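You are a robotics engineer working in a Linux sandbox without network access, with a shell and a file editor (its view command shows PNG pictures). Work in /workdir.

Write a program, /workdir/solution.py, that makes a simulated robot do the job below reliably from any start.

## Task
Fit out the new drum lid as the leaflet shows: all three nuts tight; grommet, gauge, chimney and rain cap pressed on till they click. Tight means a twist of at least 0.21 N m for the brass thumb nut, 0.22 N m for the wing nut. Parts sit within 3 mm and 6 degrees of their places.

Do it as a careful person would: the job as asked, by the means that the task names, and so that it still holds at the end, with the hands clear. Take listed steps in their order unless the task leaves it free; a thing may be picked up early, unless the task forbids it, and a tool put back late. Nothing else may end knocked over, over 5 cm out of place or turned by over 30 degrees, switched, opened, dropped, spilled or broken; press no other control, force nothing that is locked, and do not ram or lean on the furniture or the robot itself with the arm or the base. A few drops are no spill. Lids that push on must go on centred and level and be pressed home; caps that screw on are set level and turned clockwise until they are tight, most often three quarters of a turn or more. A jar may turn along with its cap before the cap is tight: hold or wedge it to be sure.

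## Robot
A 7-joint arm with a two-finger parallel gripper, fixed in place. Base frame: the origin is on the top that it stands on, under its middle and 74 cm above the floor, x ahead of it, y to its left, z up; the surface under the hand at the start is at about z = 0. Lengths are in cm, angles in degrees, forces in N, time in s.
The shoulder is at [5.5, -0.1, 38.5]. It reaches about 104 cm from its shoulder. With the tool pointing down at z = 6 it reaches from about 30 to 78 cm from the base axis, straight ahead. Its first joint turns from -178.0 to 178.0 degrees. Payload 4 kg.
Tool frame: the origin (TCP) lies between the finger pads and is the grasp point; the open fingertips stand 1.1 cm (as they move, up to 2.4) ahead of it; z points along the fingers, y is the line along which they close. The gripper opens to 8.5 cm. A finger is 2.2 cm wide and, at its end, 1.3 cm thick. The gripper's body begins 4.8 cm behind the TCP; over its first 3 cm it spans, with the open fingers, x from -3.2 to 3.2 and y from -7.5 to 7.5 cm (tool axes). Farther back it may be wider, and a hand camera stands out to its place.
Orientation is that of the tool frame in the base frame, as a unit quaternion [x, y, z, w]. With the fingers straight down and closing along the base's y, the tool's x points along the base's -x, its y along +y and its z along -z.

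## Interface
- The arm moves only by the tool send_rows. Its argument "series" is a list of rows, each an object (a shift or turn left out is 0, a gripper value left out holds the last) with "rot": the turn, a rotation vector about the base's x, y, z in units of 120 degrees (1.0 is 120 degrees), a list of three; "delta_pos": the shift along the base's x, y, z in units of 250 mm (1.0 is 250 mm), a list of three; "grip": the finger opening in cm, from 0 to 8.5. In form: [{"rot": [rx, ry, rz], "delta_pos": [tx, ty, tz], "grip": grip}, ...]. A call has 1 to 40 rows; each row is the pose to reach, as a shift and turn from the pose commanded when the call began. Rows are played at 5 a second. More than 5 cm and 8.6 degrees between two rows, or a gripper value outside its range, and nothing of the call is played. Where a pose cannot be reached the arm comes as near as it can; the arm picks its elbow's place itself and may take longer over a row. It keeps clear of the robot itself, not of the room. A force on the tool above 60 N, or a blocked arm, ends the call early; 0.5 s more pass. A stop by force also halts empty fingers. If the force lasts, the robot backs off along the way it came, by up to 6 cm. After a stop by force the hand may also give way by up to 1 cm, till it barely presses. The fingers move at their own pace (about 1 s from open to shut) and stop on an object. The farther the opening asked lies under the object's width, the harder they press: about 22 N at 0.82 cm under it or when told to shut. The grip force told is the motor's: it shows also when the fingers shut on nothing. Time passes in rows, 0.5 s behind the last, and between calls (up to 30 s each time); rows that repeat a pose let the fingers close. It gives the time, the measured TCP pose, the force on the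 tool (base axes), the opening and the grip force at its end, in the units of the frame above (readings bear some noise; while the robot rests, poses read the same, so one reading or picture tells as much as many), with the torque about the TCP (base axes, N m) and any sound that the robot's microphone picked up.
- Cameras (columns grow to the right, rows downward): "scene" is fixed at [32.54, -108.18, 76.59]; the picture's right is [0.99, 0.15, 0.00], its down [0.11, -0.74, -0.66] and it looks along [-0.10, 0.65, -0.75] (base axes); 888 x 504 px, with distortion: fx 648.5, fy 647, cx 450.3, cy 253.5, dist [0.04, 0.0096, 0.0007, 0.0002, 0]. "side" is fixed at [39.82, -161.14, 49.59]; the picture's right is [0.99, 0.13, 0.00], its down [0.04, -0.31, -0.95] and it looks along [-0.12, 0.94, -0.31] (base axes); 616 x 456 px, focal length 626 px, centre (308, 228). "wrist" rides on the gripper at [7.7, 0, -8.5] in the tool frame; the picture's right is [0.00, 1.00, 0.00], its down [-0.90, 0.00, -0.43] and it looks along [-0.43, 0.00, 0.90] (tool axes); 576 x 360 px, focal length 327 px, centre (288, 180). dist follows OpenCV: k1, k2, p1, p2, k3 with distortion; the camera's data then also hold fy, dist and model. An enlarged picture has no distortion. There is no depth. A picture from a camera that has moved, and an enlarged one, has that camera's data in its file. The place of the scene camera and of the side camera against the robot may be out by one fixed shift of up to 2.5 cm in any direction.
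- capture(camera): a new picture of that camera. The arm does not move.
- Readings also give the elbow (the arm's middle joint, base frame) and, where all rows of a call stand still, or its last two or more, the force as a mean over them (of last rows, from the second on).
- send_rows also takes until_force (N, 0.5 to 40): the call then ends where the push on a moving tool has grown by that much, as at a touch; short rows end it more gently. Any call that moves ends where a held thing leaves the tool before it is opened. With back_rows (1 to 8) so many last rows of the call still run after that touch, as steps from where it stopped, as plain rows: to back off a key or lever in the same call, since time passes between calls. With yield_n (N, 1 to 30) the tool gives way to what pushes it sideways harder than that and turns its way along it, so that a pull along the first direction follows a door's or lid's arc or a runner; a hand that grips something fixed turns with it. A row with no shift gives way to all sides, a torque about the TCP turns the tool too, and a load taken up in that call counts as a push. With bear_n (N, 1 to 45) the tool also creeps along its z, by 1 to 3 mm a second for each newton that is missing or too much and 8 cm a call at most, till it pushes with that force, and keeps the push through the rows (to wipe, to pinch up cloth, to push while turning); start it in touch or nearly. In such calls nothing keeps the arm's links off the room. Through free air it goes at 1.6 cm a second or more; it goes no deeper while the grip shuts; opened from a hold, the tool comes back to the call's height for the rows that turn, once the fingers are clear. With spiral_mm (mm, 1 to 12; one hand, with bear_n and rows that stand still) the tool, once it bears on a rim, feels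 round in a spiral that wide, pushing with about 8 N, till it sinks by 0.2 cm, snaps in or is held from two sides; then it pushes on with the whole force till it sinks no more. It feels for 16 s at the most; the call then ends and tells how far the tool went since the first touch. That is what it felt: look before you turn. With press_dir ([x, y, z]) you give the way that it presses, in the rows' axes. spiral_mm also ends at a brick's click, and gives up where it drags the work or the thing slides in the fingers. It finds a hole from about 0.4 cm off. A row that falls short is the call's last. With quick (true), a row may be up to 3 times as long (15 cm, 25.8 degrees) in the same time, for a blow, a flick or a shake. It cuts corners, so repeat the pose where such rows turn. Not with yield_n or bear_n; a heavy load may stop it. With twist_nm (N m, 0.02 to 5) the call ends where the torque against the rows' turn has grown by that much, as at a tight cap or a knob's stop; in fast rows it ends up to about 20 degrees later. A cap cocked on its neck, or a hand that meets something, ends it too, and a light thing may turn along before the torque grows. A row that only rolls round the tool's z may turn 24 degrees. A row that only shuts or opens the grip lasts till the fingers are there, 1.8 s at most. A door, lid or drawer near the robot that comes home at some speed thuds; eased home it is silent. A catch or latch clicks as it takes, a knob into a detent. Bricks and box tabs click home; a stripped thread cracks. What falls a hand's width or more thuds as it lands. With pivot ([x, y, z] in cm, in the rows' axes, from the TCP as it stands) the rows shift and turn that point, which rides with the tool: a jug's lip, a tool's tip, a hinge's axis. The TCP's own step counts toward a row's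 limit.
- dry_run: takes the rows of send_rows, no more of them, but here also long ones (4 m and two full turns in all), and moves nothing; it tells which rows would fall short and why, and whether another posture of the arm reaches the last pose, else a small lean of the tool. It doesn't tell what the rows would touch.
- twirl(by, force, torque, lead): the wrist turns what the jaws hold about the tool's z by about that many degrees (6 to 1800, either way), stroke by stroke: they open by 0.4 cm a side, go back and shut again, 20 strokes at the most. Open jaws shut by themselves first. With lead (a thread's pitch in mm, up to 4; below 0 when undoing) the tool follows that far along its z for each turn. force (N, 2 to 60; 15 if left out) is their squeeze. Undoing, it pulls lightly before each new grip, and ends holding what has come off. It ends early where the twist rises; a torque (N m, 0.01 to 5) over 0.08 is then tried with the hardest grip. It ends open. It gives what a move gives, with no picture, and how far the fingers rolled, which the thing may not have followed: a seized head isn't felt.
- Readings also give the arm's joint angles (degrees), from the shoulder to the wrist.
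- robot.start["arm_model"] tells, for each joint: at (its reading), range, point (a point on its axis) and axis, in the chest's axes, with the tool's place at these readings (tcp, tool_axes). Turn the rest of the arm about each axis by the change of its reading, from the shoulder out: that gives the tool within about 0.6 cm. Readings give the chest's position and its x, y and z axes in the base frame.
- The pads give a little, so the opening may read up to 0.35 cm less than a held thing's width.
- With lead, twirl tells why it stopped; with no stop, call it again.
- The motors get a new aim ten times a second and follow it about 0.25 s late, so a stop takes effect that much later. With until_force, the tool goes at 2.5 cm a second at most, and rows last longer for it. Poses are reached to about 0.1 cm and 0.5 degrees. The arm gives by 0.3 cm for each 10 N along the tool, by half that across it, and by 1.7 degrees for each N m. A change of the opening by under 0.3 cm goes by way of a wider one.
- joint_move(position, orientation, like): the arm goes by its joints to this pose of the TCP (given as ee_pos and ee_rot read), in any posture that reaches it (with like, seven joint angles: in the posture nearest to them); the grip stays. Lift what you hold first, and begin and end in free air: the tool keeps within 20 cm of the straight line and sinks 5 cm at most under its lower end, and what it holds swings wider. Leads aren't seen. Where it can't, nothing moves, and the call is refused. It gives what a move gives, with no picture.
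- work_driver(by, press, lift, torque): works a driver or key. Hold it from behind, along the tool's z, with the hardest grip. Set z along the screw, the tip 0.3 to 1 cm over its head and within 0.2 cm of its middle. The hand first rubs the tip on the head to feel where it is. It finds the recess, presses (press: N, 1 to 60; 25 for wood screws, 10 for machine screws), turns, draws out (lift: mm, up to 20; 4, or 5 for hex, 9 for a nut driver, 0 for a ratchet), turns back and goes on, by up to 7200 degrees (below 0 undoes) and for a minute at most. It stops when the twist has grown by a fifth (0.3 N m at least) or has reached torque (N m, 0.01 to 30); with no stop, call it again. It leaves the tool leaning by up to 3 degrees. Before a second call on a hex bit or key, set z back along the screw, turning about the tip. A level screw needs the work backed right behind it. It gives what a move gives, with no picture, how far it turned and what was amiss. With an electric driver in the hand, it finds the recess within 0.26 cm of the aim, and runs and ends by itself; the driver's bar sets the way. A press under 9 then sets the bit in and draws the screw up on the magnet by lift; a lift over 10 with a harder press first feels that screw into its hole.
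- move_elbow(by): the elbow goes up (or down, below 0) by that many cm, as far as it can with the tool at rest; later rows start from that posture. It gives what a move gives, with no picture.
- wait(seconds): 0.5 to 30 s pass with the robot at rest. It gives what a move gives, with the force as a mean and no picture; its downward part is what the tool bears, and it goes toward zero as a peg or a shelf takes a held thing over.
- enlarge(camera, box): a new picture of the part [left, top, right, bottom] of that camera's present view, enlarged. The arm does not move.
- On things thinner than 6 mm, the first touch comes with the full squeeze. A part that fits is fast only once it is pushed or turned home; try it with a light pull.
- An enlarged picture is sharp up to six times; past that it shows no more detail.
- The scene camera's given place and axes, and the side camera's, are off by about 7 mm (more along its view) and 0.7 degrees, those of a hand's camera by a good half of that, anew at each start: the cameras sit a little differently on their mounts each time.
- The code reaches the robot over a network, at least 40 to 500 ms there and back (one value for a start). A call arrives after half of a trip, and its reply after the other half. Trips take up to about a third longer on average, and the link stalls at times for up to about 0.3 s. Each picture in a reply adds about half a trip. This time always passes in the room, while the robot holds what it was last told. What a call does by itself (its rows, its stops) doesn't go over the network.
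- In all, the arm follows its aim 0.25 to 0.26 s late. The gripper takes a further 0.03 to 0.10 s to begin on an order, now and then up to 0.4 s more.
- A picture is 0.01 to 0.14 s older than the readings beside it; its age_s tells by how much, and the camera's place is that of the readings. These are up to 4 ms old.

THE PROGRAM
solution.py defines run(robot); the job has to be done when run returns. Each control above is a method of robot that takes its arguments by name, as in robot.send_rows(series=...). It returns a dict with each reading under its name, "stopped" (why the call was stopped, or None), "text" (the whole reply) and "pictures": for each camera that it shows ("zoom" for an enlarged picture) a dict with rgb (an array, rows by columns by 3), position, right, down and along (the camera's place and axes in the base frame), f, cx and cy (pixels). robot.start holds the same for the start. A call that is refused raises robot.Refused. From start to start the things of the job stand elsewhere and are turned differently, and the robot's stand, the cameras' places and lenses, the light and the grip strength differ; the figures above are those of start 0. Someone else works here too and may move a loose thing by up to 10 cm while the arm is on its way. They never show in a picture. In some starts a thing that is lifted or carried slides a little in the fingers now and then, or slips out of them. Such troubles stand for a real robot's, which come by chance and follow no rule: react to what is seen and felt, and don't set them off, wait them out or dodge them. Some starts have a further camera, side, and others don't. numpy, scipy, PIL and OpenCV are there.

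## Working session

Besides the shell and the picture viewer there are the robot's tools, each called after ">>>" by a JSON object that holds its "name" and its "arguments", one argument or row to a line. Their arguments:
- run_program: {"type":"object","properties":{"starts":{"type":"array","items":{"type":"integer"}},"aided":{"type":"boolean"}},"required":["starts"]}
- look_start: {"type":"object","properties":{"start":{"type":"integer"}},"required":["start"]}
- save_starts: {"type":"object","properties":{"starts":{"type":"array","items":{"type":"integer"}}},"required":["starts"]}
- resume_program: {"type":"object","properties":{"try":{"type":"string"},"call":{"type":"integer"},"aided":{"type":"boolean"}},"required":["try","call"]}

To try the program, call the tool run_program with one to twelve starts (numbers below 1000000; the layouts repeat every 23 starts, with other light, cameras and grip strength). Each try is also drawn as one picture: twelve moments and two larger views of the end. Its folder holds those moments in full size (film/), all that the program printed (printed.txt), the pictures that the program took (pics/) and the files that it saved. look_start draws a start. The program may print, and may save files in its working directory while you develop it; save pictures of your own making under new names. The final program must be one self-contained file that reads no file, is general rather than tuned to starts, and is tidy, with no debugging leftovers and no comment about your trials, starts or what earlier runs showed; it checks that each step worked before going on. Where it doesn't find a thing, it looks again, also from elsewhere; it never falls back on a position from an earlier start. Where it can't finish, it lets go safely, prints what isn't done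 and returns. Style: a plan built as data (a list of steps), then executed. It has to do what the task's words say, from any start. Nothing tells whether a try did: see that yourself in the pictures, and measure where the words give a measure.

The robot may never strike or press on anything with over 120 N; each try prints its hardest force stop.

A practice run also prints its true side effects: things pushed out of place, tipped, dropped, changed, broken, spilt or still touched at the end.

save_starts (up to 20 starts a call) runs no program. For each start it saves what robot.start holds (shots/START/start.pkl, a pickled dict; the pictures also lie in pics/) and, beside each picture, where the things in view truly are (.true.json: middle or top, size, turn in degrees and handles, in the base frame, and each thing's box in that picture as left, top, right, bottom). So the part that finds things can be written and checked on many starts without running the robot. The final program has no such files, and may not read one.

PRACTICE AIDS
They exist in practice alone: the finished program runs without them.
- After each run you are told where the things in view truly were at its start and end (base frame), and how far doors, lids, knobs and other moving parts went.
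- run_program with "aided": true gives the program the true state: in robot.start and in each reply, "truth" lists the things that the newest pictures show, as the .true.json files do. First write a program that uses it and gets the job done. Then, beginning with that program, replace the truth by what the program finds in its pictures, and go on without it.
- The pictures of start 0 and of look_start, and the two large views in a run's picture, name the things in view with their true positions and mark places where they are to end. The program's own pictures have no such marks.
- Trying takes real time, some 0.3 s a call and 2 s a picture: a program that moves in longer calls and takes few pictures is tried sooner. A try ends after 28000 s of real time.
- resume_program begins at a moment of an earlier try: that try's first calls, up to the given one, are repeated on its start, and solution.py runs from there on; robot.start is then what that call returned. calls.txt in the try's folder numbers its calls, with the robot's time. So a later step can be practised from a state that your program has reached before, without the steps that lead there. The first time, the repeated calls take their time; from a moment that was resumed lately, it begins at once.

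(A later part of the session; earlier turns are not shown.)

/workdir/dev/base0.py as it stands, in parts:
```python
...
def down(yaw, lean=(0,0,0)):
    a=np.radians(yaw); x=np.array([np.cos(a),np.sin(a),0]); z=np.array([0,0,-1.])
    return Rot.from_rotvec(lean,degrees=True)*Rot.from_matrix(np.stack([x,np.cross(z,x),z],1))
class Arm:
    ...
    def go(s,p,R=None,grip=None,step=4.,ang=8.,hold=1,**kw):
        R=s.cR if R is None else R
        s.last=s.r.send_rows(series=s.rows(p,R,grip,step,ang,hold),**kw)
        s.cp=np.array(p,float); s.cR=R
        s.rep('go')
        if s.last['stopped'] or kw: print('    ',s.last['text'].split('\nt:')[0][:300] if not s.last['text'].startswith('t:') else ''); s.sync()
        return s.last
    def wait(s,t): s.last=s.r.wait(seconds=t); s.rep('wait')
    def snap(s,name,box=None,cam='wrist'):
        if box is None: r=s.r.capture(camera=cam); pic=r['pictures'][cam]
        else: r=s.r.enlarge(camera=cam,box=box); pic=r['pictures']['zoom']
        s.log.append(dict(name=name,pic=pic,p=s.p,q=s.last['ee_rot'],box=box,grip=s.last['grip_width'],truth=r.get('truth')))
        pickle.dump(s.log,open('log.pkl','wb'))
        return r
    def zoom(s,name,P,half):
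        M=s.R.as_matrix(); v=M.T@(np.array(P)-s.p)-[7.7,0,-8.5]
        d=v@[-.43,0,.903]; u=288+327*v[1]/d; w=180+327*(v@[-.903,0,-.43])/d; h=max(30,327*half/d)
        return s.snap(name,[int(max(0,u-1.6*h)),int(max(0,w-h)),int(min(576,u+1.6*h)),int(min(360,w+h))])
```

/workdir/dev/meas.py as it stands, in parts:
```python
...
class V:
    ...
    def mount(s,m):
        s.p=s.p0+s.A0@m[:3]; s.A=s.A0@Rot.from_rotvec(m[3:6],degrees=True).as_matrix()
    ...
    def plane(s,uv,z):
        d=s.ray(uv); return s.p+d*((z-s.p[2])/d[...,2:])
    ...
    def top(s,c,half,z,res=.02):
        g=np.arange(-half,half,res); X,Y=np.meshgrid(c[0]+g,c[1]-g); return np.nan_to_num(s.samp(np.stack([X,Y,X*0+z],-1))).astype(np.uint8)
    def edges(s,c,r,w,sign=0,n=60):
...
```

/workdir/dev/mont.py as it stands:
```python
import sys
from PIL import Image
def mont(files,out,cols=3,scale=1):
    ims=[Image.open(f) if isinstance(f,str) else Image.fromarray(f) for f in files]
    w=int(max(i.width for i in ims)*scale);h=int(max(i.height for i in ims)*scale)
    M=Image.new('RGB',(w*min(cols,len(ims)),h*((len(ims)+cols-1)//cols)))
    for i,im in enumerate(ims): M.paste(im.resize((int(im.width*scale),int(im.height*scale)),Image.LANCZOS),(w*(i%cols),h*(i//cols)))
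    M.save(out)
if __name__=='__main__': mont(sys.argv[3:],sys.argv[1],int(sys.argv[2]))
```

```bash
cd /workdir; cat > /tmp/b.py <<'EOF'
import sys; sys.path.insert(0,'/workdir/dev')
from meas import *
from mont import mont
np.set_printoptions(suppress=True,precision=3,linewidth=150)
L=pickle.load(open('/workdir/runs/004_start0/log.pkl','rb'))
vs=[V(l['pic']) for l in L[:16]]
Rl=Rot.from_euler('z',-46,degrees=True); c0=np.array([13.8,-31.8,0])
F=np.array([[6.1,7.7,4.5,.71],[-1.65,-6.65,4.5,.72],[-1.65,-9.95,4.5,.72],[1.65,-6.65,4.5,.72],[1.65,-9.95,4.5,.72]])
F[:,:3]=Rl.apply(F[:,:3])+c0
offs=[[.28,-.2],[0,-.4],[.42,.05],[.3,.3],[0,.4],[-.3,.33]]
obs=[]
for v,o in zip(vs,offs):
    for j,f in enumerate(F): obs.append((v,j,v.edges(f[:3]+Rl.apply([*o,0]),f[3],.25,1)))
def solve(obs,F,m):
    def res(x):
        for v in vs: v.mount(x[:6])
        G=x[6:].reshape(-1,4)
        return np.concatenate([(np.linalg.norm(v.plane(uv,G[j,2])-G[j,:3],axis=1)-G[j,3])*25/np.linalg.norm(v.p-G[j,:3]) for v,j,uv in obs])
    r=least_squares(res,np.r_[m,F.ravel()],loss='cauchy',f_scale=.015); e=res(r.x)
    print('rms',np.median(abs(e)),'mount',r.x[:6]); G=r.x[6:].reshape(-1,4); print(np.c_[Rl.inv().apply(G[:,:3]-c0),G[:,3]])
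    return G,r.x[:6]
F,m=solve(obs,F,np.zeros(6))
for off in (0,1,.5):
  V.off=off
  obs=[(v,j,v.edges(f[:3],f[3],.12,1)) for v in vs for j,f in enumerate(F)]; obs=[o for o in obs if len(o[2])>40]
  F,m=solve(obs,F,m)
pickle.dump((F,m),open('/tmp/Fm.pkl','wb'))
mont([v.top(c0+Rl.apply([-5.5,8,0]),4,z,.02) for z in(6,6.5) for v in vs[6:8]]+[v.top(c0+Rl.apply([5.5,0,0]),2,z,.01) for z in(9.9,) for v in vs[10:12]]+[v.top(c0+Rl.apply([0,-8.3,0]),2,z,.01) for z in(7,) for v in vs[12:14]],'/tmp/m.png',4)
EOF
python3 /tmp/b.py
```

```text
rms 0.00648331703326294 mount [ 0.248  0.367 -2.775  0.209  0.13  -0.462]
[[  6.591   8.54    4.376   0.763]
 [ -1.735  -7.285   4.39    0.78 ]
 [ -1.72  -10.885   4.37    0.77 ]
 [  1.856  -7.266   4.382   0.788]
 [  1.875 -10.864   4.383   0.769]]
rms 0.004085251701006312 mount [ 0.277  0.42  -2.824  0.269  0.115 -0.627]
[[  6.577   8.572   4.379   0.757]
 [ -1.716  -7.304   4.385   0.777]
 [ -1.692 -10.905   4.376   0.762]
 [  1.882  -7.274   4.378   0.784]
 [  1.909 -10.875   4.388   0.762]]
rms 0.0036158181223577756 mount [ 0.219  0.339 -2.68   0.173  0.164 -0.335]
[[  6.592   8.502   4.367   0.748]
 [ -1.748  -7.26    4.385   0.771]
 [ -1.738 -10.85    4.369   0.752]
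 [  1.835  -7.247   4.383   0.777]
 [  1.847 -10.837   4.382   0.754]]
rms 0.003959074794650696 mount [ 0.225  0.351 -2.753  0.188  0.16  -0.383]
[[  6.599   8.526   4.368   0.75 ]
 [ -1.745  -7.278   4.386   0.772]
 [ -1.733 -10.875   4.372   0.749]
 [  1.845  -7.262   4.383   0.779]
 [  1.86  -10.859   4.381   0.752]]
```

View /tmp/m.png

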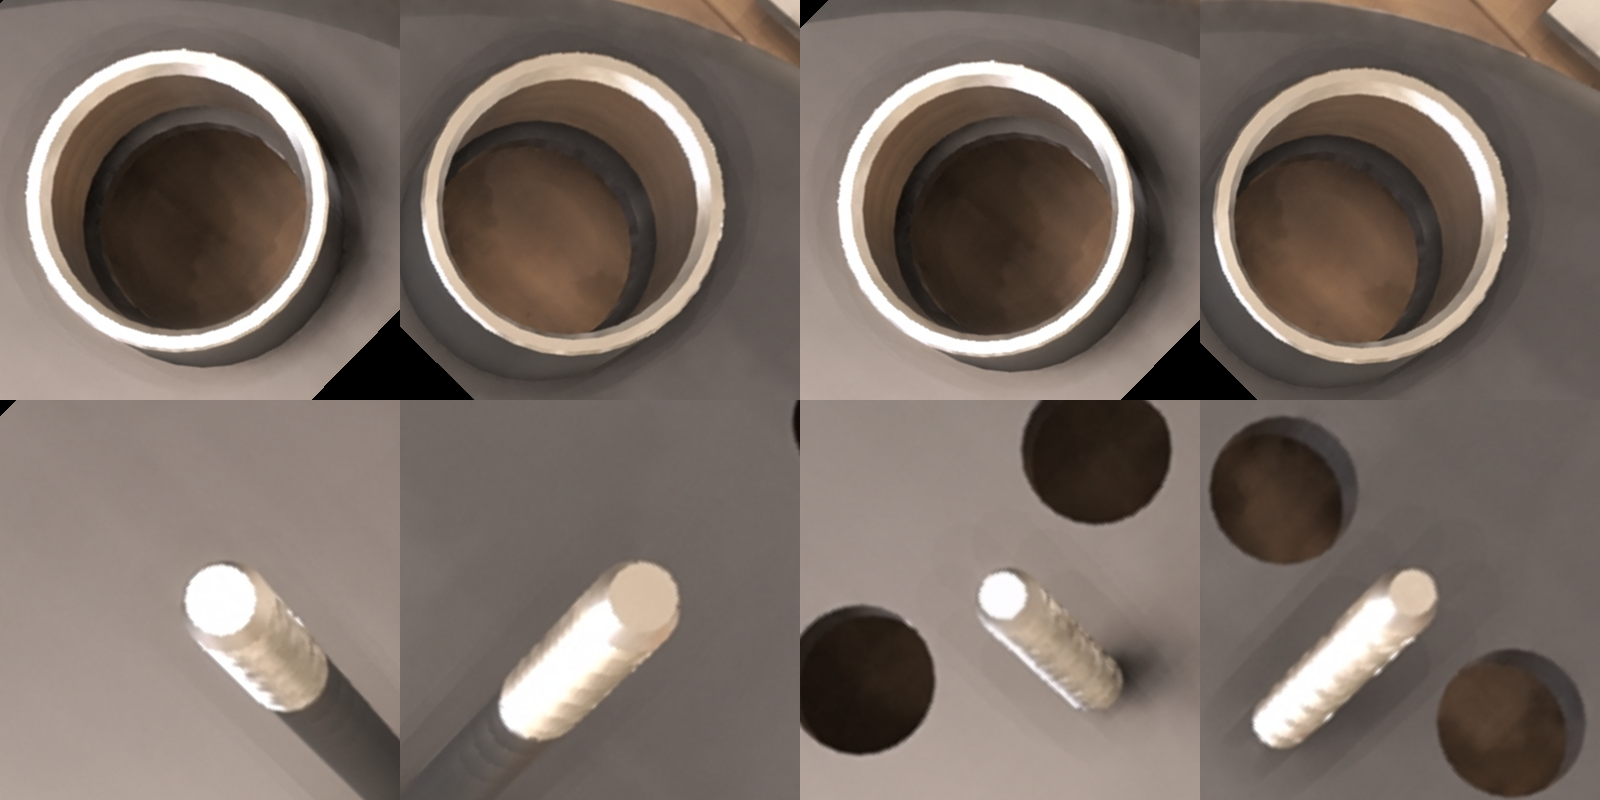

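```bash
cd /workdir; cat > /tmp/b.py <<'EOF'
import sys; sys.path.insert(0,'/workdir/dev')
from meas import *
from mont import mont
np.set_printoptions(suppress=True,precision=3,linewidth=150)
L=pickle.load(open('/workdir/runs/004_start0/log.pkl','rb'))
vs=[V(l['pic']) for l in L[:16]]
Rl=Rot.from_euler('z',-46,degrees=True); c0=np.array([13.8,-31.8,0])
F=np.array([[6.1,7.7,4.5,.71],[-1.65,-6.65,4.5,.72],[-1.65,-9.95,4.5,.72],[1.65,-6.65,4.5,.72],[1.65,-9.95,4.5,.72]])
F[:,:3]=Rl.apply(F[:,:3])+c0
offs=[[.28,-.2],[0,-.4],[.42,.05],[.3,.3],[0,.4],[-.3,.33]]
obs=[]
for v,o in zip(vs,offs):
    for j,f in enumerate(F): obs.append((v,j,v.edges(f[:3]+Rl.apply([*o,0]),f[3],.25,1)))
def solve(obs,F,m,w=0):
    def res(x):
        for v in vs: v.mount(x[:6])
        G=x[6:].reshape(-1,4)
        return np.concatenate([(np.linalg.norm(v.plane(uv,G[j,2])-G[j,:3],axis=1)-G[j,3])*25/np.linalg.norm(v.p-G[j,:3]) for v,j,uv in obs]+[[x[2]*w]*300])
    r=least_squares(res,np.r_[m,F.ravel()],loss='cauchy',f_scale=.015); e=res(r.x)
    print('rms',np.median(abs(e)),'mount',r.x[:6],len(obs)); G=r.x[6:].reshape(-1,4); print(np.c_[Rl.inv().apply(G[:,:3]-c0),G[:,3]])
    return G,r.x[:6]
F,m=solve(obs,F,np.zeros(6),1)
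for off in (.5,0,1,.5):
  V.off=off
  obs=[(v,j,v.edges(f[:3],f[3],.12,1)) for v in vs for j,f in enumerate(F)]; obs=[o for o in obs if len(o[2])>40]
  F,m=solve(obs,F,m)
pickle.dump((F,m),open('/tmp/Fm.pkl','wb'))
mont([v.top(c0+Rl.apply([-5.5,8,0]),4,z,.02) for z in(6,6.5) for v in vs[6:8]]+[v.top(c0+Rl.apply([5.5,0,0]),2,z,.01) for z in(9.9,) for v in vs[10:12]]+[v.top(c0+Rl.apply([0,-8.3,0]),2,z,.01) for z in(7,) for v in vs[12:14]],'/tmp/m.png',4)
EOF
python3 /tmp/b.py
```

```text
rms 0.005774448032958869 mount [ 0.14   0.361 -0.     0.274  0.283 -0.697] 30
[[  6.024   7.877   4.342   0.701]
 [ -1.559  -6.693   4.365   0.716]
 [ -1.529 -10.      4.345   0.708]
 [  1.74   -6.661   4.357   0.724]
 [  1.773  -9.965   4.36    0.706]]
rms 0.004750150487448375 mount [ 0.172  0.333  0.288  0.221  0.213 -0.351] 40
[[ 6.017  7.767  4.352  0.691]
 [-1.584 -6.617  4.381  0.705]
 [-1.574 -9.889  4.369  0.698]
 [ 1.68  -6.604  4.375  0.713]
 [ 1.694 -9.878  4.374  0.696]]
rms 0.004789004596580862 mount [ 0.17   0.378  0.463  0.264  0.252 -0.294] 40
[[ 5.987  7.719  4.36   0.687]
 [-1.581 -6.578  4.391  0.698]
 [-1.573 -9.83   4.383  0.693]
 [ 1.665 -6.565  4.394  0.705]
 [ 1.676 -9.82   4.386  0.69 ]]
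rms 0.0046751130156214415 mount [ 0.138  0.34   0.495  0.255  0.258 -0.312] 40
[[ 5.982  7.71   4.347  0.685]
 [-1.579 -6.574  4.366  0.697]
 [-1.57  -9.823  4.359  0.692]
 [ 1.667 -6.561  4.372  0.702]
 [ 1.68  -9.817  4.355  0.687]]
rms 0.0052230706630901486 mount [ 0.156  0.358  0.496  0.281  0.233 -0.325] 40
[[ 5.979  7.71   4.354  0.686]
 [-1.578 -6.574  4.367  0.699]
 [-1.568 -9.824  4.358  0.694]
 [ 1.667 -6.561  4.373  0.705]
 [ 1.681 -9.815  4.356  0.689]]
```

View /tmp/m.png

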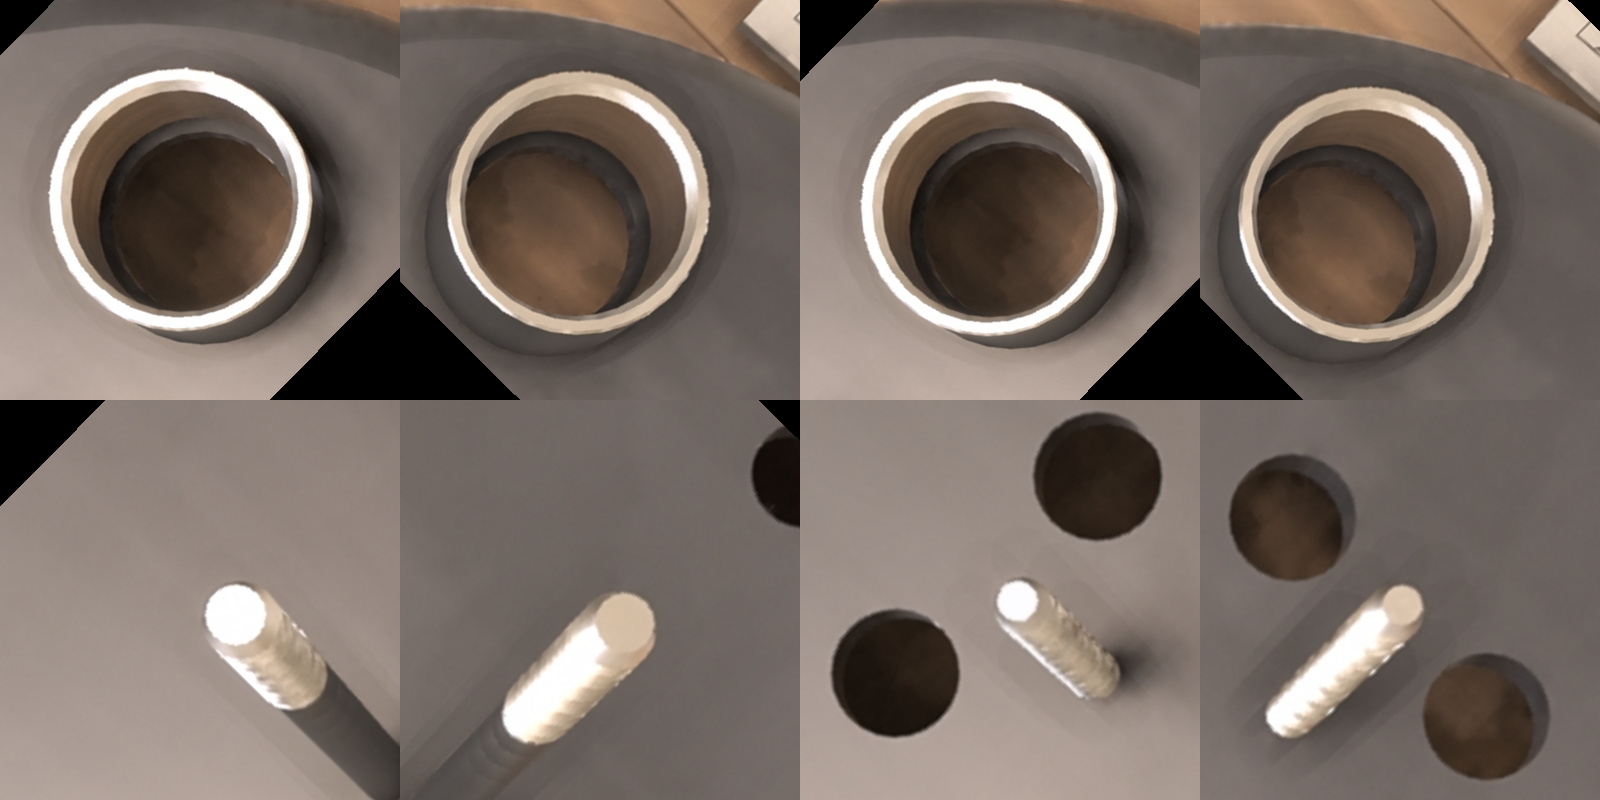

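```bash
cd /workdir; cat > /tmp/b.py <<'EOF'
import sys; sys.path.insert(0,'/workdir/dev')
from meas import *
from mont import mont
np.set_printoptions(suppress=True,precision=3,linewidth=150)
L=pickle.load(open('/workdir/runs/004_start0/log.pkl','rb'))
vs=[V(l['pic']) for l in L[:16]]
Rl=Rot.from_euler('z',-46,degrees=True); c0=np.array([13.8,-31.8,0])
F,m=pickle.load(open('/tmp/Fm.pkl','rb'))
for v in vs: v.mount(m)
def W(c,dx,dy,z,r): return [*(c0+Rl.apply(c))[:2]+[dx,dy],z,r]
F=np.r_[F,[W([-5.5,8,0],-.42,.05,6.1,2.6),W([5.5,0,0],.3,-.18,9.85,.3),W([-5.5,0,0],-.3,.35,9.85,.3),W([0,-8.2,0],.05,0,7,.2)]]
def solve(obs,F,m,w=0):
    def res(x):
        for v in vs: v.mount(x[:6])
        G=x[6:].reshape(-1,4)
        return np.concatenate([(np.linalg.norm(v.plane(uv,G[j,2])-G[j,:3],axis=1)-G[j,3])*25/np.linalg.norm(v.p-G[j,:3]) for v,j,uv in obs])
    r=least_squares(res,np.r_[m,F.ravel()],loss='cauchy',f_scale=.01); e=res(r.x)
    print('rms',np.median(abs(e)),'mount',r.x[:6],len(obs)); G=r.x[6:].reshape(-1,4); print(np.c_[Rl.inv().apply(G[:,:3]-c0),G[:,3]])
    return G,r.x[:6]
for it in range(4):
  obs=[]
  for iv,v in enumerate(vs):
    for j,f in enumerate(F):
      uv=v.edges(f[:3],f[3],.2 if it==0 else .1,1 if j<5 else -1)
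      if len(uv)<40 or (j>5 and iv<6): continue
      d=v.plane(uv,f[2])-f[:3]; t=v.p-f[:3]; t[2]=0; cs=d@t/np.linalg.norm(d,axis=1)/np.linalg.norm(t)
      if j<5: uv=uv[cs>-.2]
      if j>5: uv=uv[cs<-.1]
      obs.append((v,j,uv))
  F,m=solve(obs,F,m)
pickle.dump((F,m),open('/tmp/Fm2.pkl','wb'))
ims=[]
for j,ii in((6,(10,11)),(7,(14,15)),(8,(12,13)),(0,(8,9))):
  for i in ii:
    t=vs[i].top(F[j,:2],1,F[j,2],.005); cv2.circle(t,(200,200),int(F[j,3]*200),(255,0,0)); ims.append(t)
mont(ims,'/tmp/m.png',4)
EOF
python3 /tmp/b.py | tail -10
```

```text
rms 0.00843667932554802 mount [ 0.226  0.388  0.47   0.321  0.112 -0.275] 54
[[     5.995      7.714      4.352      0.693]
 [    -1.599     -6.58       4.412      0.719]
 [    -1.585     -9.83       4.397      0.709]
 [     1.656     -6.568      4.397      0.717]
 [     1.664     -9.821      4.408      0.708]
 [    -5.806      7.689      5.974      2.629]
 [     5.785      0.122      9.784      0.314]
 [    -5.817      0.085      9.819      0.299]
 [-12988.405   8613.378     23.679  15596.468]]Traceback (most recent call last):
  File "/tmp/b.py", line 24, in <module>
    uv=v.edges(f[:3],f[3],.2 if it==0 else .1,1 if j<5 else -1)
  File "/workdir/dev/meas.py", line 29, in edges
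    k=m[:,1:-1].argmax(1)+1; i=np.arange(n); d=(m[i,k-1]-m[i,k+1])/(2*(m[i,k-1]-2*m[i,k]+m[i,k+1])-1e-9)
      ~~~~~~~~~~~~~~~~^^^
ValueError: attempt to get argmax of an empty sequence
```

View /tmp/m.png

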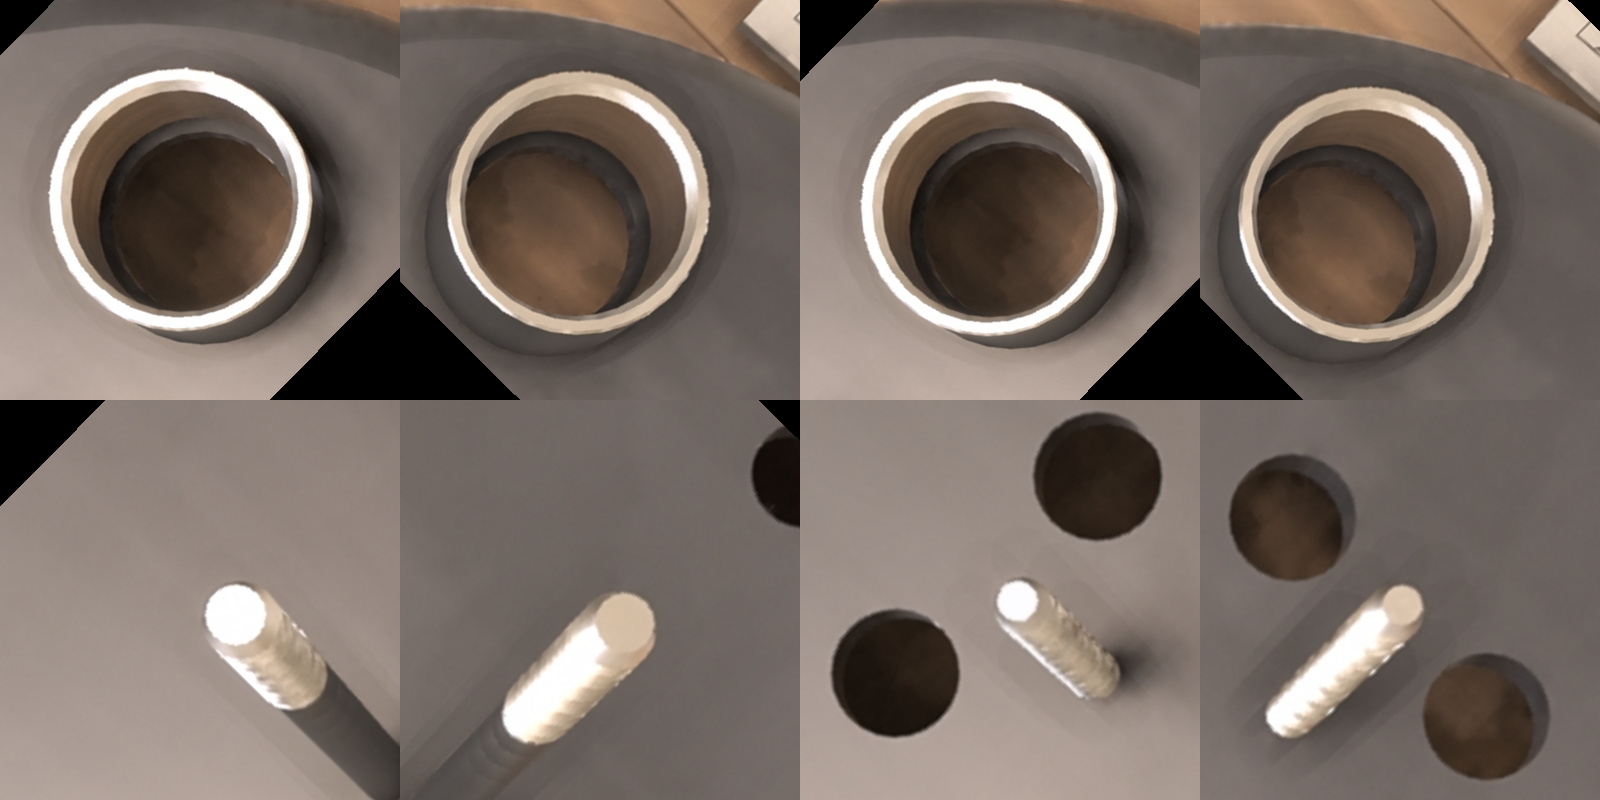

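```bash
cd /workdir; sed -i 's/,W(\[0,-8.2,0\],.05,0,7,.2)//; s/(8,(12,13)),//' /tmp/b.py; cat >> /tmp/b.py <<'EOF'
c=F[1:5,:2].mean(0)
ims+=[vs[i].top(c,1,7.0,.005) for i in (12,13)]
for t in ims[-2:]: cv2.circle(t,(200,200),40,(255,0,0))
mont(ims,'/tmp/m.png',4)
o=(F[6,:2]+F[7,:2])/2; d=F[6,:2]-F[7,:2]; a=np.arctan2(d[1],d[0]); print(o,np.degrees(a)); print(Rot.from_euler('z',-a).apply(F[:,:3]-[*o,0]))
EOF
python3 /tmp/b.py | tail -18
```

```text
rms 0.00448036127081222 mount [ 0.24   0.417  0.401  0.367  0.089 -0.317] 52
[[ 6.005  7.729  4.373  0.683]
 [-1.593 -6.592  4.432  0.711]
 [-1.581 -9.847  4.423  0.695]
 [ 1.665 -6.578  4.432  0.712]
 [ 1.677 -9.835  4.42   0.698]
 [-5.823  7.685  5.967  2.634]
 [ 5.783  0.115  9.822  0.312]
 [-5.821  0.098  9.823  0.305]]
[ 13.863 -31.712] -45.91418639723751
[[ 6.035  7.613  4.373]
 [-1.583 -6.696  4.432]
 [-1.576 -9.952  4.423]
 [ 1.674 -6.687  4.432]
 [ 1.681 -9.944  4.42 ]
 [-5.793  7.587  5.967]
 [ 5.802 -0.     9.822]
 [-5.802  0.     9.823]]
```

View /tmp/m.png

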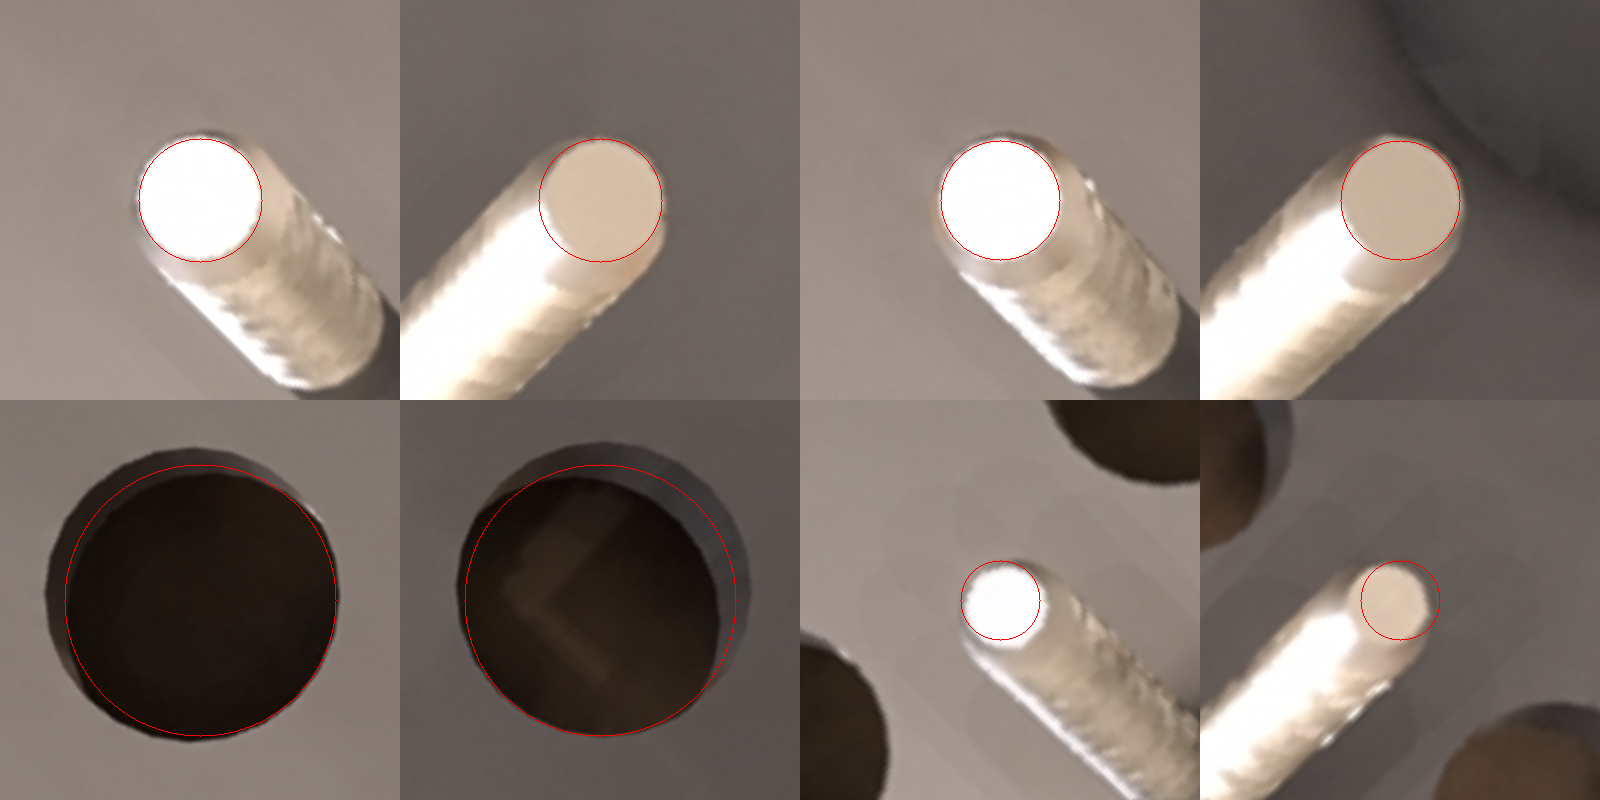

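```bash
cd /workdir; cat >> dev/base0.py <<'EOF'
    def fine(s,p,R=None,grip=None,n=3,**kw):
        R=s.cR if R is None else R
        p=np.array(p,float); s.go(p,R,grip,hold=2,**kw)
        for i in range(n):
            e=p-s.p
            if np.linalg.norm(e)<.03: break
            s.go(s.cp+e,s.cR,hold=2); print('     fine',np.round(s.p-p,2))
    def grip(s,w): s.go(s.cp,grip=w,hold=1)
def tip(w): return 2.4-5.7*(1-np.sqrt(1-((w/2-.6)/5.7)**2))
def lid(x,y,z): return np.array([13.863,-31.712,0])+Rot.from_euler('z',-45.91,degrees=True).apply([x,y,z])
def show(r):
    for t in r['truth']:
        if np.hypot(t['centre'][0]-14,t['centre'][1]+32)<17: print('    T',t['name'],t['centre'],t['yaw'],t['tilt'],t['foot_top_z'])
EOF
cat dev/base0.py > solution.py; cat >> solution.py <<'EOF'
def run(robot):
    a=Arm(robot)
    R=down(-46)
    a.go([25,-45,25],R)
    # fingertip height by touch
    for w in (0,):
        a.go(lid(6,-6,9),grip=w); a.go(lid(6,-6,7.6)); a.go(lid(6,-6,6),step=.1,until_force=3); a.wait(.5); a.go(a.p-[0,0,.3]); a.wait(.5); a.snap('closed'); a.go(lid(6,-6,15))
    for w in (3,6,8.4):
        a.go(lid(8,-3,13),grip=w); a.go(lid(8,-3,5+tip(w))); a.go(lid(8,-3,4+tip(w)),step=.1,until_force=3); a.wait(.5); print(tip(w)); a.go(lid(8,-3,15))
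    for (x,y),sx in (((28.3,-53.7),-5.8),((31.8,-57.3),5.8)):
        R=down(-46)
        a.go([x,y,15],R,grip=3.6); a.fine([x,y,2.1+tip(1.8)],step=2)
        a.grip(0); a.go([x,y,15]); a.zoom('held',a.p-[0,0,2],2.5)
        a.go(lid(sx,0,15)); a.fine(lid(sx,0,9.9+1.1+tip(1.8)+.4)); show(a.zoom('over',a.p-[0,0,3],3))
        a.go(a.cp-[0,0,1.4],step=.15,until_force=5)
        a.go(a.cp-[0,0,5.5],step=.3,until_force=5); show(a.zoom('on',a.p-[0,0,2],3))
        a.grip(3.6); a.go(a.cp+[0,0,9]); show(a.snap('done'))
    R=down(-45); x,y=28.6,-63.3
    a.go([x,y,15],R,grip=4.4); a.fine([x,y,2.1+tip(2.6)],step=2)
    a.grip(0); a.go([x,y,15]); a.snap('held')
    a.go(lid(0,0,15),down(-45.91)); a.fine(lid(0,0,9.9-.1+tip(2.6)+.4)); show(a.snap('over'))
    a.go(a.cp-[0,0,1.4],step=.15,until_force=5)
    a.go(a.cp-[0,0,3],step=.3,until_force=5); show(a.snap('on'))
    a.grip(4.4); a.go(a.cp+[0,0,9]); show(a.snap('done'))
    x,y=36.4,-61.9
    a.go([x,y,15],R,grip=4.4); a.fine([x,y,1.3+tip(2.9)],step=2)
    a.grip(0); a.go([x,y,15]); a.zoom('held',a.p-[0,0,2],2.5)
    a.go(lid(-5.8,0,15),down(-45.91)); a.fine(lid(-5.8,0,9.9+.3+tip(2.9)+.4)); show(a.zoom('over',a.p-[0,0,3],3))
    a.go(a.cp-[0,0,1.4],step=.1,until_force=4); show(a.zoom('on',a.p-[0,0,3],3))
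EOF
```

```text
(no output)
```

>>> {"name": "run_program", "arguments": {
  "starts": [0],
  "aided": true
}}

```text
start 0: the program crashed; ended at 51 s after 36 calls; force stops 0; side effects: lid spacer is still touched; picture: runs/005_start0/film.png
truly, at the start (base frame, cm): new drum lid middle [13.8, -31.8, 5.0], turned -46.0 degrees; steel spacer middle [28.3, -53.7, 2.2], turned -45.0 degrees; steel spacer middle [31.8, -57.3, 2.2], turned -45.0 degrees; wooden handle bar middle [28.6, -63.3, 2.8], turned -45.0 degrees; damper disc middle [36.1, -49.5, 2.9], turned -45.0 degrees; copper washer middle [42.4, -55.9, 2.2], turned -45.0 degrees; brass thumb nut middle [36.4, -61.9, 1.8], turned -45.0 degrees; brass thumb nut middle [41.0, -66.5, 1.8], turned -45.0 degrees; wing nut middle [37.5, -72.1, 2.1], turned -45.0 degrees; chimney pipe middle [41.4, -42.8, 4.5], turned -45.0 degrees; red rain cap middle [47.4, -48.8, 3.0], turned -45.0 degrees; blue grommet middle [48.1, -60.8, 2.4], turned -45.0 degrees; pit gauge middle [53.7, -55.2, 4.5], turned -45.0 degrees; hardware board middle [39.2, -56.9, 2.8], turned -45.0 degrees; leaflet middle [44.4, -21.4, 13.3], turned -41.0 degrees
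truly, at the end (base frame, cm): new drum lid middle [13.8, -31.7, 5.0], turned -46.0 degrees; steel spacer middle [10.0, -27.6, 11.4], turned -45.0 degrees; steel spacer middle [31.8, -57.3, 2.2], turned -45.0 degrees; wooden handle bar middle [28.6, -63.3, 2.8], turned -45.0 degrees; damper disc middle [36.1, -49.5, 2.9], turned -45.0 degrees; copper washer middle [42.4, -55.9, 2.2], turned -45.0 degrees; brass thumb nut middle [36.4, -61.9, 1.8], turned -45.0 degrees; brass thumb nut middle [41.0, -66.5, 1.8], turned -45.0 degrees; wing nut middle [37.5, -72.1, 2.1], turned -45.0 degrees; chimney pipe middle [41.4, -42.8, 4.5], turned -45.0 degrees; red rain cap middle [47.4, -48.8, 3.0], turned -45.0 degrees; blue grommet middle [48.1, -60.8, 2.4], turned -45.0 degrees; pit gauge middle [53.7, -55.2, 4.5], turned -45.0 degrees; leaflet middle [44.4, -21.4, 13.3], turned -41.0 degrees; hardware board middle [39.2, -56.9, 2.8], turned -45.0 degrees; brown takeout box left front ear middle [17.5, -31.6, -29.8], turned to -0.0 degrees (shut 90.0, open 0.0)
truly, parts that move: brown takeout box left front ear turns from 90 (shut) to 0 (open) degrees: -0 at the start, -0 to -0 on the way, -0 at the end; brown takeout box right front ear turns from 90 (shut) to 0 (open) degrees: -0 at the start, -0 to -0 on the way, -0 at the end
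0.01] g 3.6 0.0 t 40.4 {'mean force': [0.19, 0.36, 0.15]}
     fine [0.   0.   0.02]
go p [ 28.3 -53.7   4.5] err [ 0.01 -0.27  0.01] [ 0.32 -0.13 -0.05] None [-76.2, 63.0, -16.6, 75.5, 20.9, 44.6, 7.3] F [0.1, -0.5, -0.2] [0.0, -0.05, 0.02] g 1.8 21.9 t 41.8 {'mean force': [-0.46, 0.15, -0.16]}
go p [ 28.09 -53.86  14.88] err [-0.21 -0.16 -0.12] [ 0.32 -0.13 -0.05] None [-77.7, 53.7, -19.2, 74.2, 18.5, 55.4, 9.2] F [0.1, 0.4, -1.0] [0.03, -0.03, -0.02] g 1.8 21.7 t 43.2 {}
go p [  9.95 -27.84  14.97] err [ 0.12 -0.29 -0.03] [ 0.32 -0.13 -0.05] None [-95.0, 28.3, -16.5, 135.6, 24.2, 18.9, 11.4] F [0.3, 0.2, -0.4] [-0.01, -0.03, -0.02] g 1.8 22.2 t 46.0 {}
go p [  9.97 -27.8   13.78] err [ 0.14 -0.25 -0.01] [ 0.32 -0.13 -0.05] None [-93.0, 30.3, -14.0, 136.2, 25.6, 16.0, 10.1] F [-0.2, -0.2, 0.7] [-0.01, 0.01, 0.0] g 1.8 22.1 t 47.2 {'mean force': [0.08, 0.1, -1.01]}
go p [  9.72 -27.56  13.75] err [ 0.04 -0.27 -0.05] [ 0.32 -0.13 -0.05] None [-93.2, 30.2, -13.7, 136.7, 25.8, 15.6, 10.2] F [-0.2, 0.2, 0.1] [0.0, 0.02, 0.0] g 1.8 21.4 t 48.4 {'mean force': [0.28, 0.03, -0.52]}
     fine [-0.11 -0.01 -0.04]
go p [  9.84 -27.53  13.86] err [ 0.05 -0.25  0.01] [ 0.32 -0.13 -0.05] None [-93.1, 30.0, -13.9, 136.7, 25.7, 15.8, 10.2] F [0.0, 0.2, -0.6] [0.0, 0.01, 0.04] g 1.8 21.4 t 49.6 {'mean force': [0.06, -0.17, -0.29]}
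     fine [0.01 0.02 0.07]
go p [  9.92 -27.52  13.73] err [ 0.14 -0.23 -0.05] [ 0.32 -0.13 -0.05] None [-92.7, 30.2, -13.6, 136.8, 25.8, 15.5, 9.9] F [0.1, 0.3, -0.2] [-0.01, -0.01, -0.01] g 1.8 21.8 t 50.8 {'mean force': [-0.1, -0.3, -0.47]}
     fine [ 0.09  0.03 -0.06]
    T new drum lid [13.8, -31.7, 5.0] -46.0 0 [0.0, 9.9]
    T steel spacer [10.0, -27.5, 11.4] -45.0 0 [10.2, 12.6]
Traceback (most recent call last):
  File "solution.py", line 70, in run
    a.go(lid(sx,0,15)); a.fine(lid(sx,0,9.9+1.1+tip(1.8)+.4)); show(a.zoom('over',a.p-[0,0,3],3))
                                                               ~~~~^^^^^^^^^^^^^^^^^^^^^^^^^^^^^^
  File "solution.py", line 56, in show
    if np.hypot(t['centre'][0]-14,t['centre'][1]+32)<17: print('    T',t['name'],t['centre'],t['yaw'],t['tilt'],t['foot_top_z'])
                                                                                             ~^^^^^^^
KeyError: 'yaw'
```

```bash
cd /workdir; head -48 runs/005_start0/printed.txt | sed -E "s/\[-?[0-9]+\.[0-9], [^]]*, [^]]*, [^]]*, [^]]*\]//" | cut -c1-260; python3 dev/mont.py /tmp/m.png 3 $(ls runs/005_start0/pics/*.png | tail -3)
```

```text
go p [ 25.01 -45.03  24.95] err [ 0.01 -0.03 -0.05] [-0.02  0.26  0.1 ] None  F [0.6, -0.2, -0.3] [-0.02, -0.02, 0.02] g 8.52 0.1 t 4.4 {}
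go p [ 13.63 -40.22   9.03] err [-0.1  -0.02  0.03] [-0.04 -0.11  0.1 ] None  F [0.3, -0.1, -0.4] [0.02, -0.02, -0.01] g 0.0 17.9 t 6.4 {}
go p [ 13.6  -40.29   7.68] err [-0.13 -0.09  0.08] [ 0.11 -0.04  0.1 ] None  F [0.1, -0.4, -0.4] [-0.04, -0.02, 0.03] g 0.0 17.7 t 7.4 {}
go p [ 13.72 -40.33   6.89] err [-0.01 -0.13  0.89] [0.  0.  0.1] stopped in row 9: the force on the tool changed by as much as was asked; the commanded pose now lies on the row's line, as far along as the tool got  F [0.3, 0.1, 0.3] [-0.01, 0.0, 0.02] g 0.0 1
     
wait p [ 13.72 -40.34   6.89] err [ 0.   -0.01  0.  ] [0. 0. 0.] None  F [-0.7, 0.0, 0.3] [0.0, -0.03, -0.01] g 0.0 18.0 t 11.2 {'mean force': [-0.22, 0.29, 0.13]}
go p [ 13.72 -40.34   6.89] err [0.  0.  0.3] [0. 0. 0.] None  F [-0.5, 1.8, 4.5] [0.04, 0.01, 0.02] g 0.0 12.1 t 12.2 {}
wait p [ 13.72 -40.34   6.89] err [0.  0.  0.3] [0. 0. 0.] None  F [-0.9, 1.7, 5.1] [0.06, 0.04, -0.02] g 0.0 11.9 t 13.3 {'mean force': [-0.24, 1.14, 4.72]}
go p [ 13.66 -40.12  15.09] err [-0.07  0.08  0.09] [-0.04 -0.11  0.  ] None  F [0.8, 0.2, 0.6] [0.0, 0.0, -0.02] g 0.0 18.1 t 14.9 {}
go p [ 17.39 -39.39  13.09] err [0.12 0.16 0.09] [0. 0. 0.] None  F [0.2, 1.1, -0.4] [0.0, 0.0, -0.03] g 3.0 0.0 t 16.1 {}
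go p [ 17.39 -39.47   7.23] err [ 0.12  0.08 -0.1 ] [0. 0. 0.] None  F [-0.4, 0.6, 0.4] [0.01, -0.02, 0.04] g 3.0 0.0 t 17.3 {}
go p [ 17.32 -39.45   6.86] err [0.05 0.1  0.53] [0. 0. 0.] stopped in row 7: the force on the tool changed by as much as was asked; the commanded pose now lies on the row's line, as far along as the tool got  F [-0.7, 0.7, 0.4] [0.04, 0.03, 0.01] g 3.0 0.0 t 
     
wait p [ 17.33 -39.48   6.87] err [ 0.01 -0.03  0.01] [-0.04 -0.11  0.  ] None  F [0.9, -0.9, -0.5] [0.0, 0.01, 0.0] g 3.0 0.0 t 20.5 {'mean force': [0.31, -0.02, 0.24]}
2.3284989117881154
go p [ 17.23 -39.79  14.85] err [-0.04 -0.24 -0.15] [-0.04 -0.11  0.  ] None  F [0.1, 0.1, 0.9] [0.0, 0.01, -0.01] g 3.0 0.0 t 21.9 {}
go p [ 17.34 -39.71  12.84] err [ 0.07 -0.16 -0.16] [-0.04 -0.11  0.  ] None  F [0.1, -0.6, 1.1] [-0.01, -0.03, 0.02] g 6.03 0.1 t 22.9 {}
go p [ 17.3  -39.76   6.82] err [ 0.03 -0.21 -0.05] [-0.04 -0.11  0.  ] None  F [0.0, -0.1, 1.3] [0.02, -0.01, -0.02] g 6.03 0.1 t 24.1 {}
go p [ 17.28 -39.65   6.62] err [ 0.01 -0.1   0.75] [ 0.    0.   -0.26] stopped in row 5: the force on the tool changed by as much as was asked; the commanded pose now lies on the row's line, as far along as the tool got  F [3.2, -2.4, -1.0] [-0.02, 0.08, -0.1
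     
wait p [ 17.28 -39.66   6.63] err [ 0.   -0.01  0.01] [-0.15 -0.06  0.  ] None  F [3.0, -2.0, -2.2] [0.01, 0.13, -0.13] g 6.03 0.3 t 26.9 {'mean force': [3.13, -1.72, -1.94]}
1.870106381884226
go p [ 17.19 -39.64  14.99] err [-0.08 -0.09 -0.01] [-0.04 -0.11  0.26] None  F [0.4, 0.0, -0.4] [-0.02, -0.01, -0.04] g 6.03 0.1 t 28.2 {}
go p [ 17.16 -39.45  12.98] err [-0.11  0.1  -0.02] [-0.04 -0.11  0.26] None  F [0.7, 0.5, -0.4] [0.0, 0.0, 0.02] g 8.41 0.0 t 29.3 {}
go p [ 17.23 -39.27   5.74] err [-0.04  0.28 -0.38] [-0.04 -0.11  0.26] None  F [-0.3, -0.4, -0.1] [-0.03, 0.03, -0.01] g 8.41 0.0 t 30.5 {}
go p [ 17.23 -39.32   5.63] err [-0.04  0.23  0.51] [-0.04 -0.11  0.26] stopped in row 8: the force on the tool changed by as much as was asked; the commanded pose now lies on the row's line, as far along as the tool got  F [0.1, -0.3, 0.4] [-0.01, 0.0, 0.0] g
     
wait p [ 17.23 -39.32   5.63] err [0. 0. 0.] [0. 0. 0.] None  F [0.9, -0.3, 0.1] [-0.01, -0.02, 0.04] g 8.41 0.6 t 33.7 {'mean force': [0.14, 0.0, 0.35]}
1.1192759587968704
go p [ 17.15 -39.62  15.22] err [-0.12 -0.07  0.22] [-0.15 -0.06 -0.  ] None  F [-0.1, -0.3, 0.8] [0.0, -0.02, 0.01] g 8.41 0.1 t 35.1 {}
go p [ 28.16 -53.9   14.98] err [-0.14 -0.2  -0.02] [ 0.36 -0.03 -0.05] None  F [-0.1, -0.3, 1.4] [0.03, 0.02, -0.01] g 3.6 0.0 t 36.9 {}
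go p [ 28.31 -53.97   4.49] err [ 0.01 -0.27 -0.  ] [ 0.32 -0.13 -0.05] None  F [1.0, -0.1, 0.7] [-0.01, 0.0, 0.03] g 3.6 0.0 t 39.2 {'mean force': [0.2, -0.12, -0.5]}
go p [ 28.3  -53.7    4.51] err [ 0.01 -0.27  0.02] [ 0.32 -0.13 -0.05] None  F [-0.8, -0.2, -0.2] [-0.02, -0.01, 0.01] g 3.6 0.0 t 40.4 {'mean force': [0.19, 0.36, 0.15]}
     fine [0.   0.   0.02]
go p [ 28.3 -53.7   4.5] err [ 0.01 -0.27  0.01] [ 0.32 -0.13 -0.05] None  F [0.1, -0.5, -0.2] [0.0, -0.05, 0.02] g 1.8 21.9 t 41.8 {'mean force': [-0.46, 0.15, -0.16]}
go p [ 28.09 -53.86  14.88] err [-0.21 -0.16 -0.12] [ 0.32 -0.13 -0.05] None  F [0.1, 0.4, -1.0] [0.03, -0.03, -0.02] g 1.8 21.7 t 43.2 {}
go p [  9.95 -27.84  14.97] err [ 0.12 -0.29 -0.03] [ 0.32 -0.13 -0.05] None  F [0.3, 0.2, -0.4] [-0.01, -0.03, -0.02] g 1.8 22.2 t 46.0 {}
go p [  9.97 -27.8   13.78] err [ 0.14 -0.25 -0.01] [ 0.32 -0.13 -0.05] None  F [-0.2, -0.2, 0.7] [-0.01, 0.01, 0.0] g 1.8 22.1 t 47.2 {'mean force': [0.08, 0.1, -1.01]}
go p [  9.72 -27.56  13.75] err [ 0.04 -0.27 -0.05] [ 0.32 -0.13 -0.05] None  F [-0.2, 0.2, 0.1] [0.0, 0.02, 0.0] g 1.8 21.4 t 48.4 {'mean force': [0.28, 0.03, -0.52]}
     fine [-0.11 -0.01 -0.04]
go p [  9.84 -27.53  13.86] err [ 0.05 -0.25  0.01] [ 0.32 -0.13 -0.05] None  F [0.0, 0.2, -0.6] [0.0, 0.01, 0.04] g 1.8 21.4 t 49.6 {'mean force': [0.06, -0.17, -0.29]}
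     fine [0.01 0.02 0.07]
go p [  9.92 -27.52  13.73] err [ 0.14 -0.23 -0.05] [ 0.32 -0.13 -0.05] None  F [0.1, 0.3, -0.2] [-0.01, -0.01, -0.01] g 1.8 21.8 t 50.8 {'mean force': [-0.1, -0.3, -0.47]}
     fine [ 0.09  0.03 -0.06]
    T new drum lid [13.8, -31.7, 5.0] -46.0 0 [0.0, 9.9]
    T steel spacer [10.0, -27.5, 11.4] -45.0 0 [10.2, 12.6]
Traceback (most recent call last):
```

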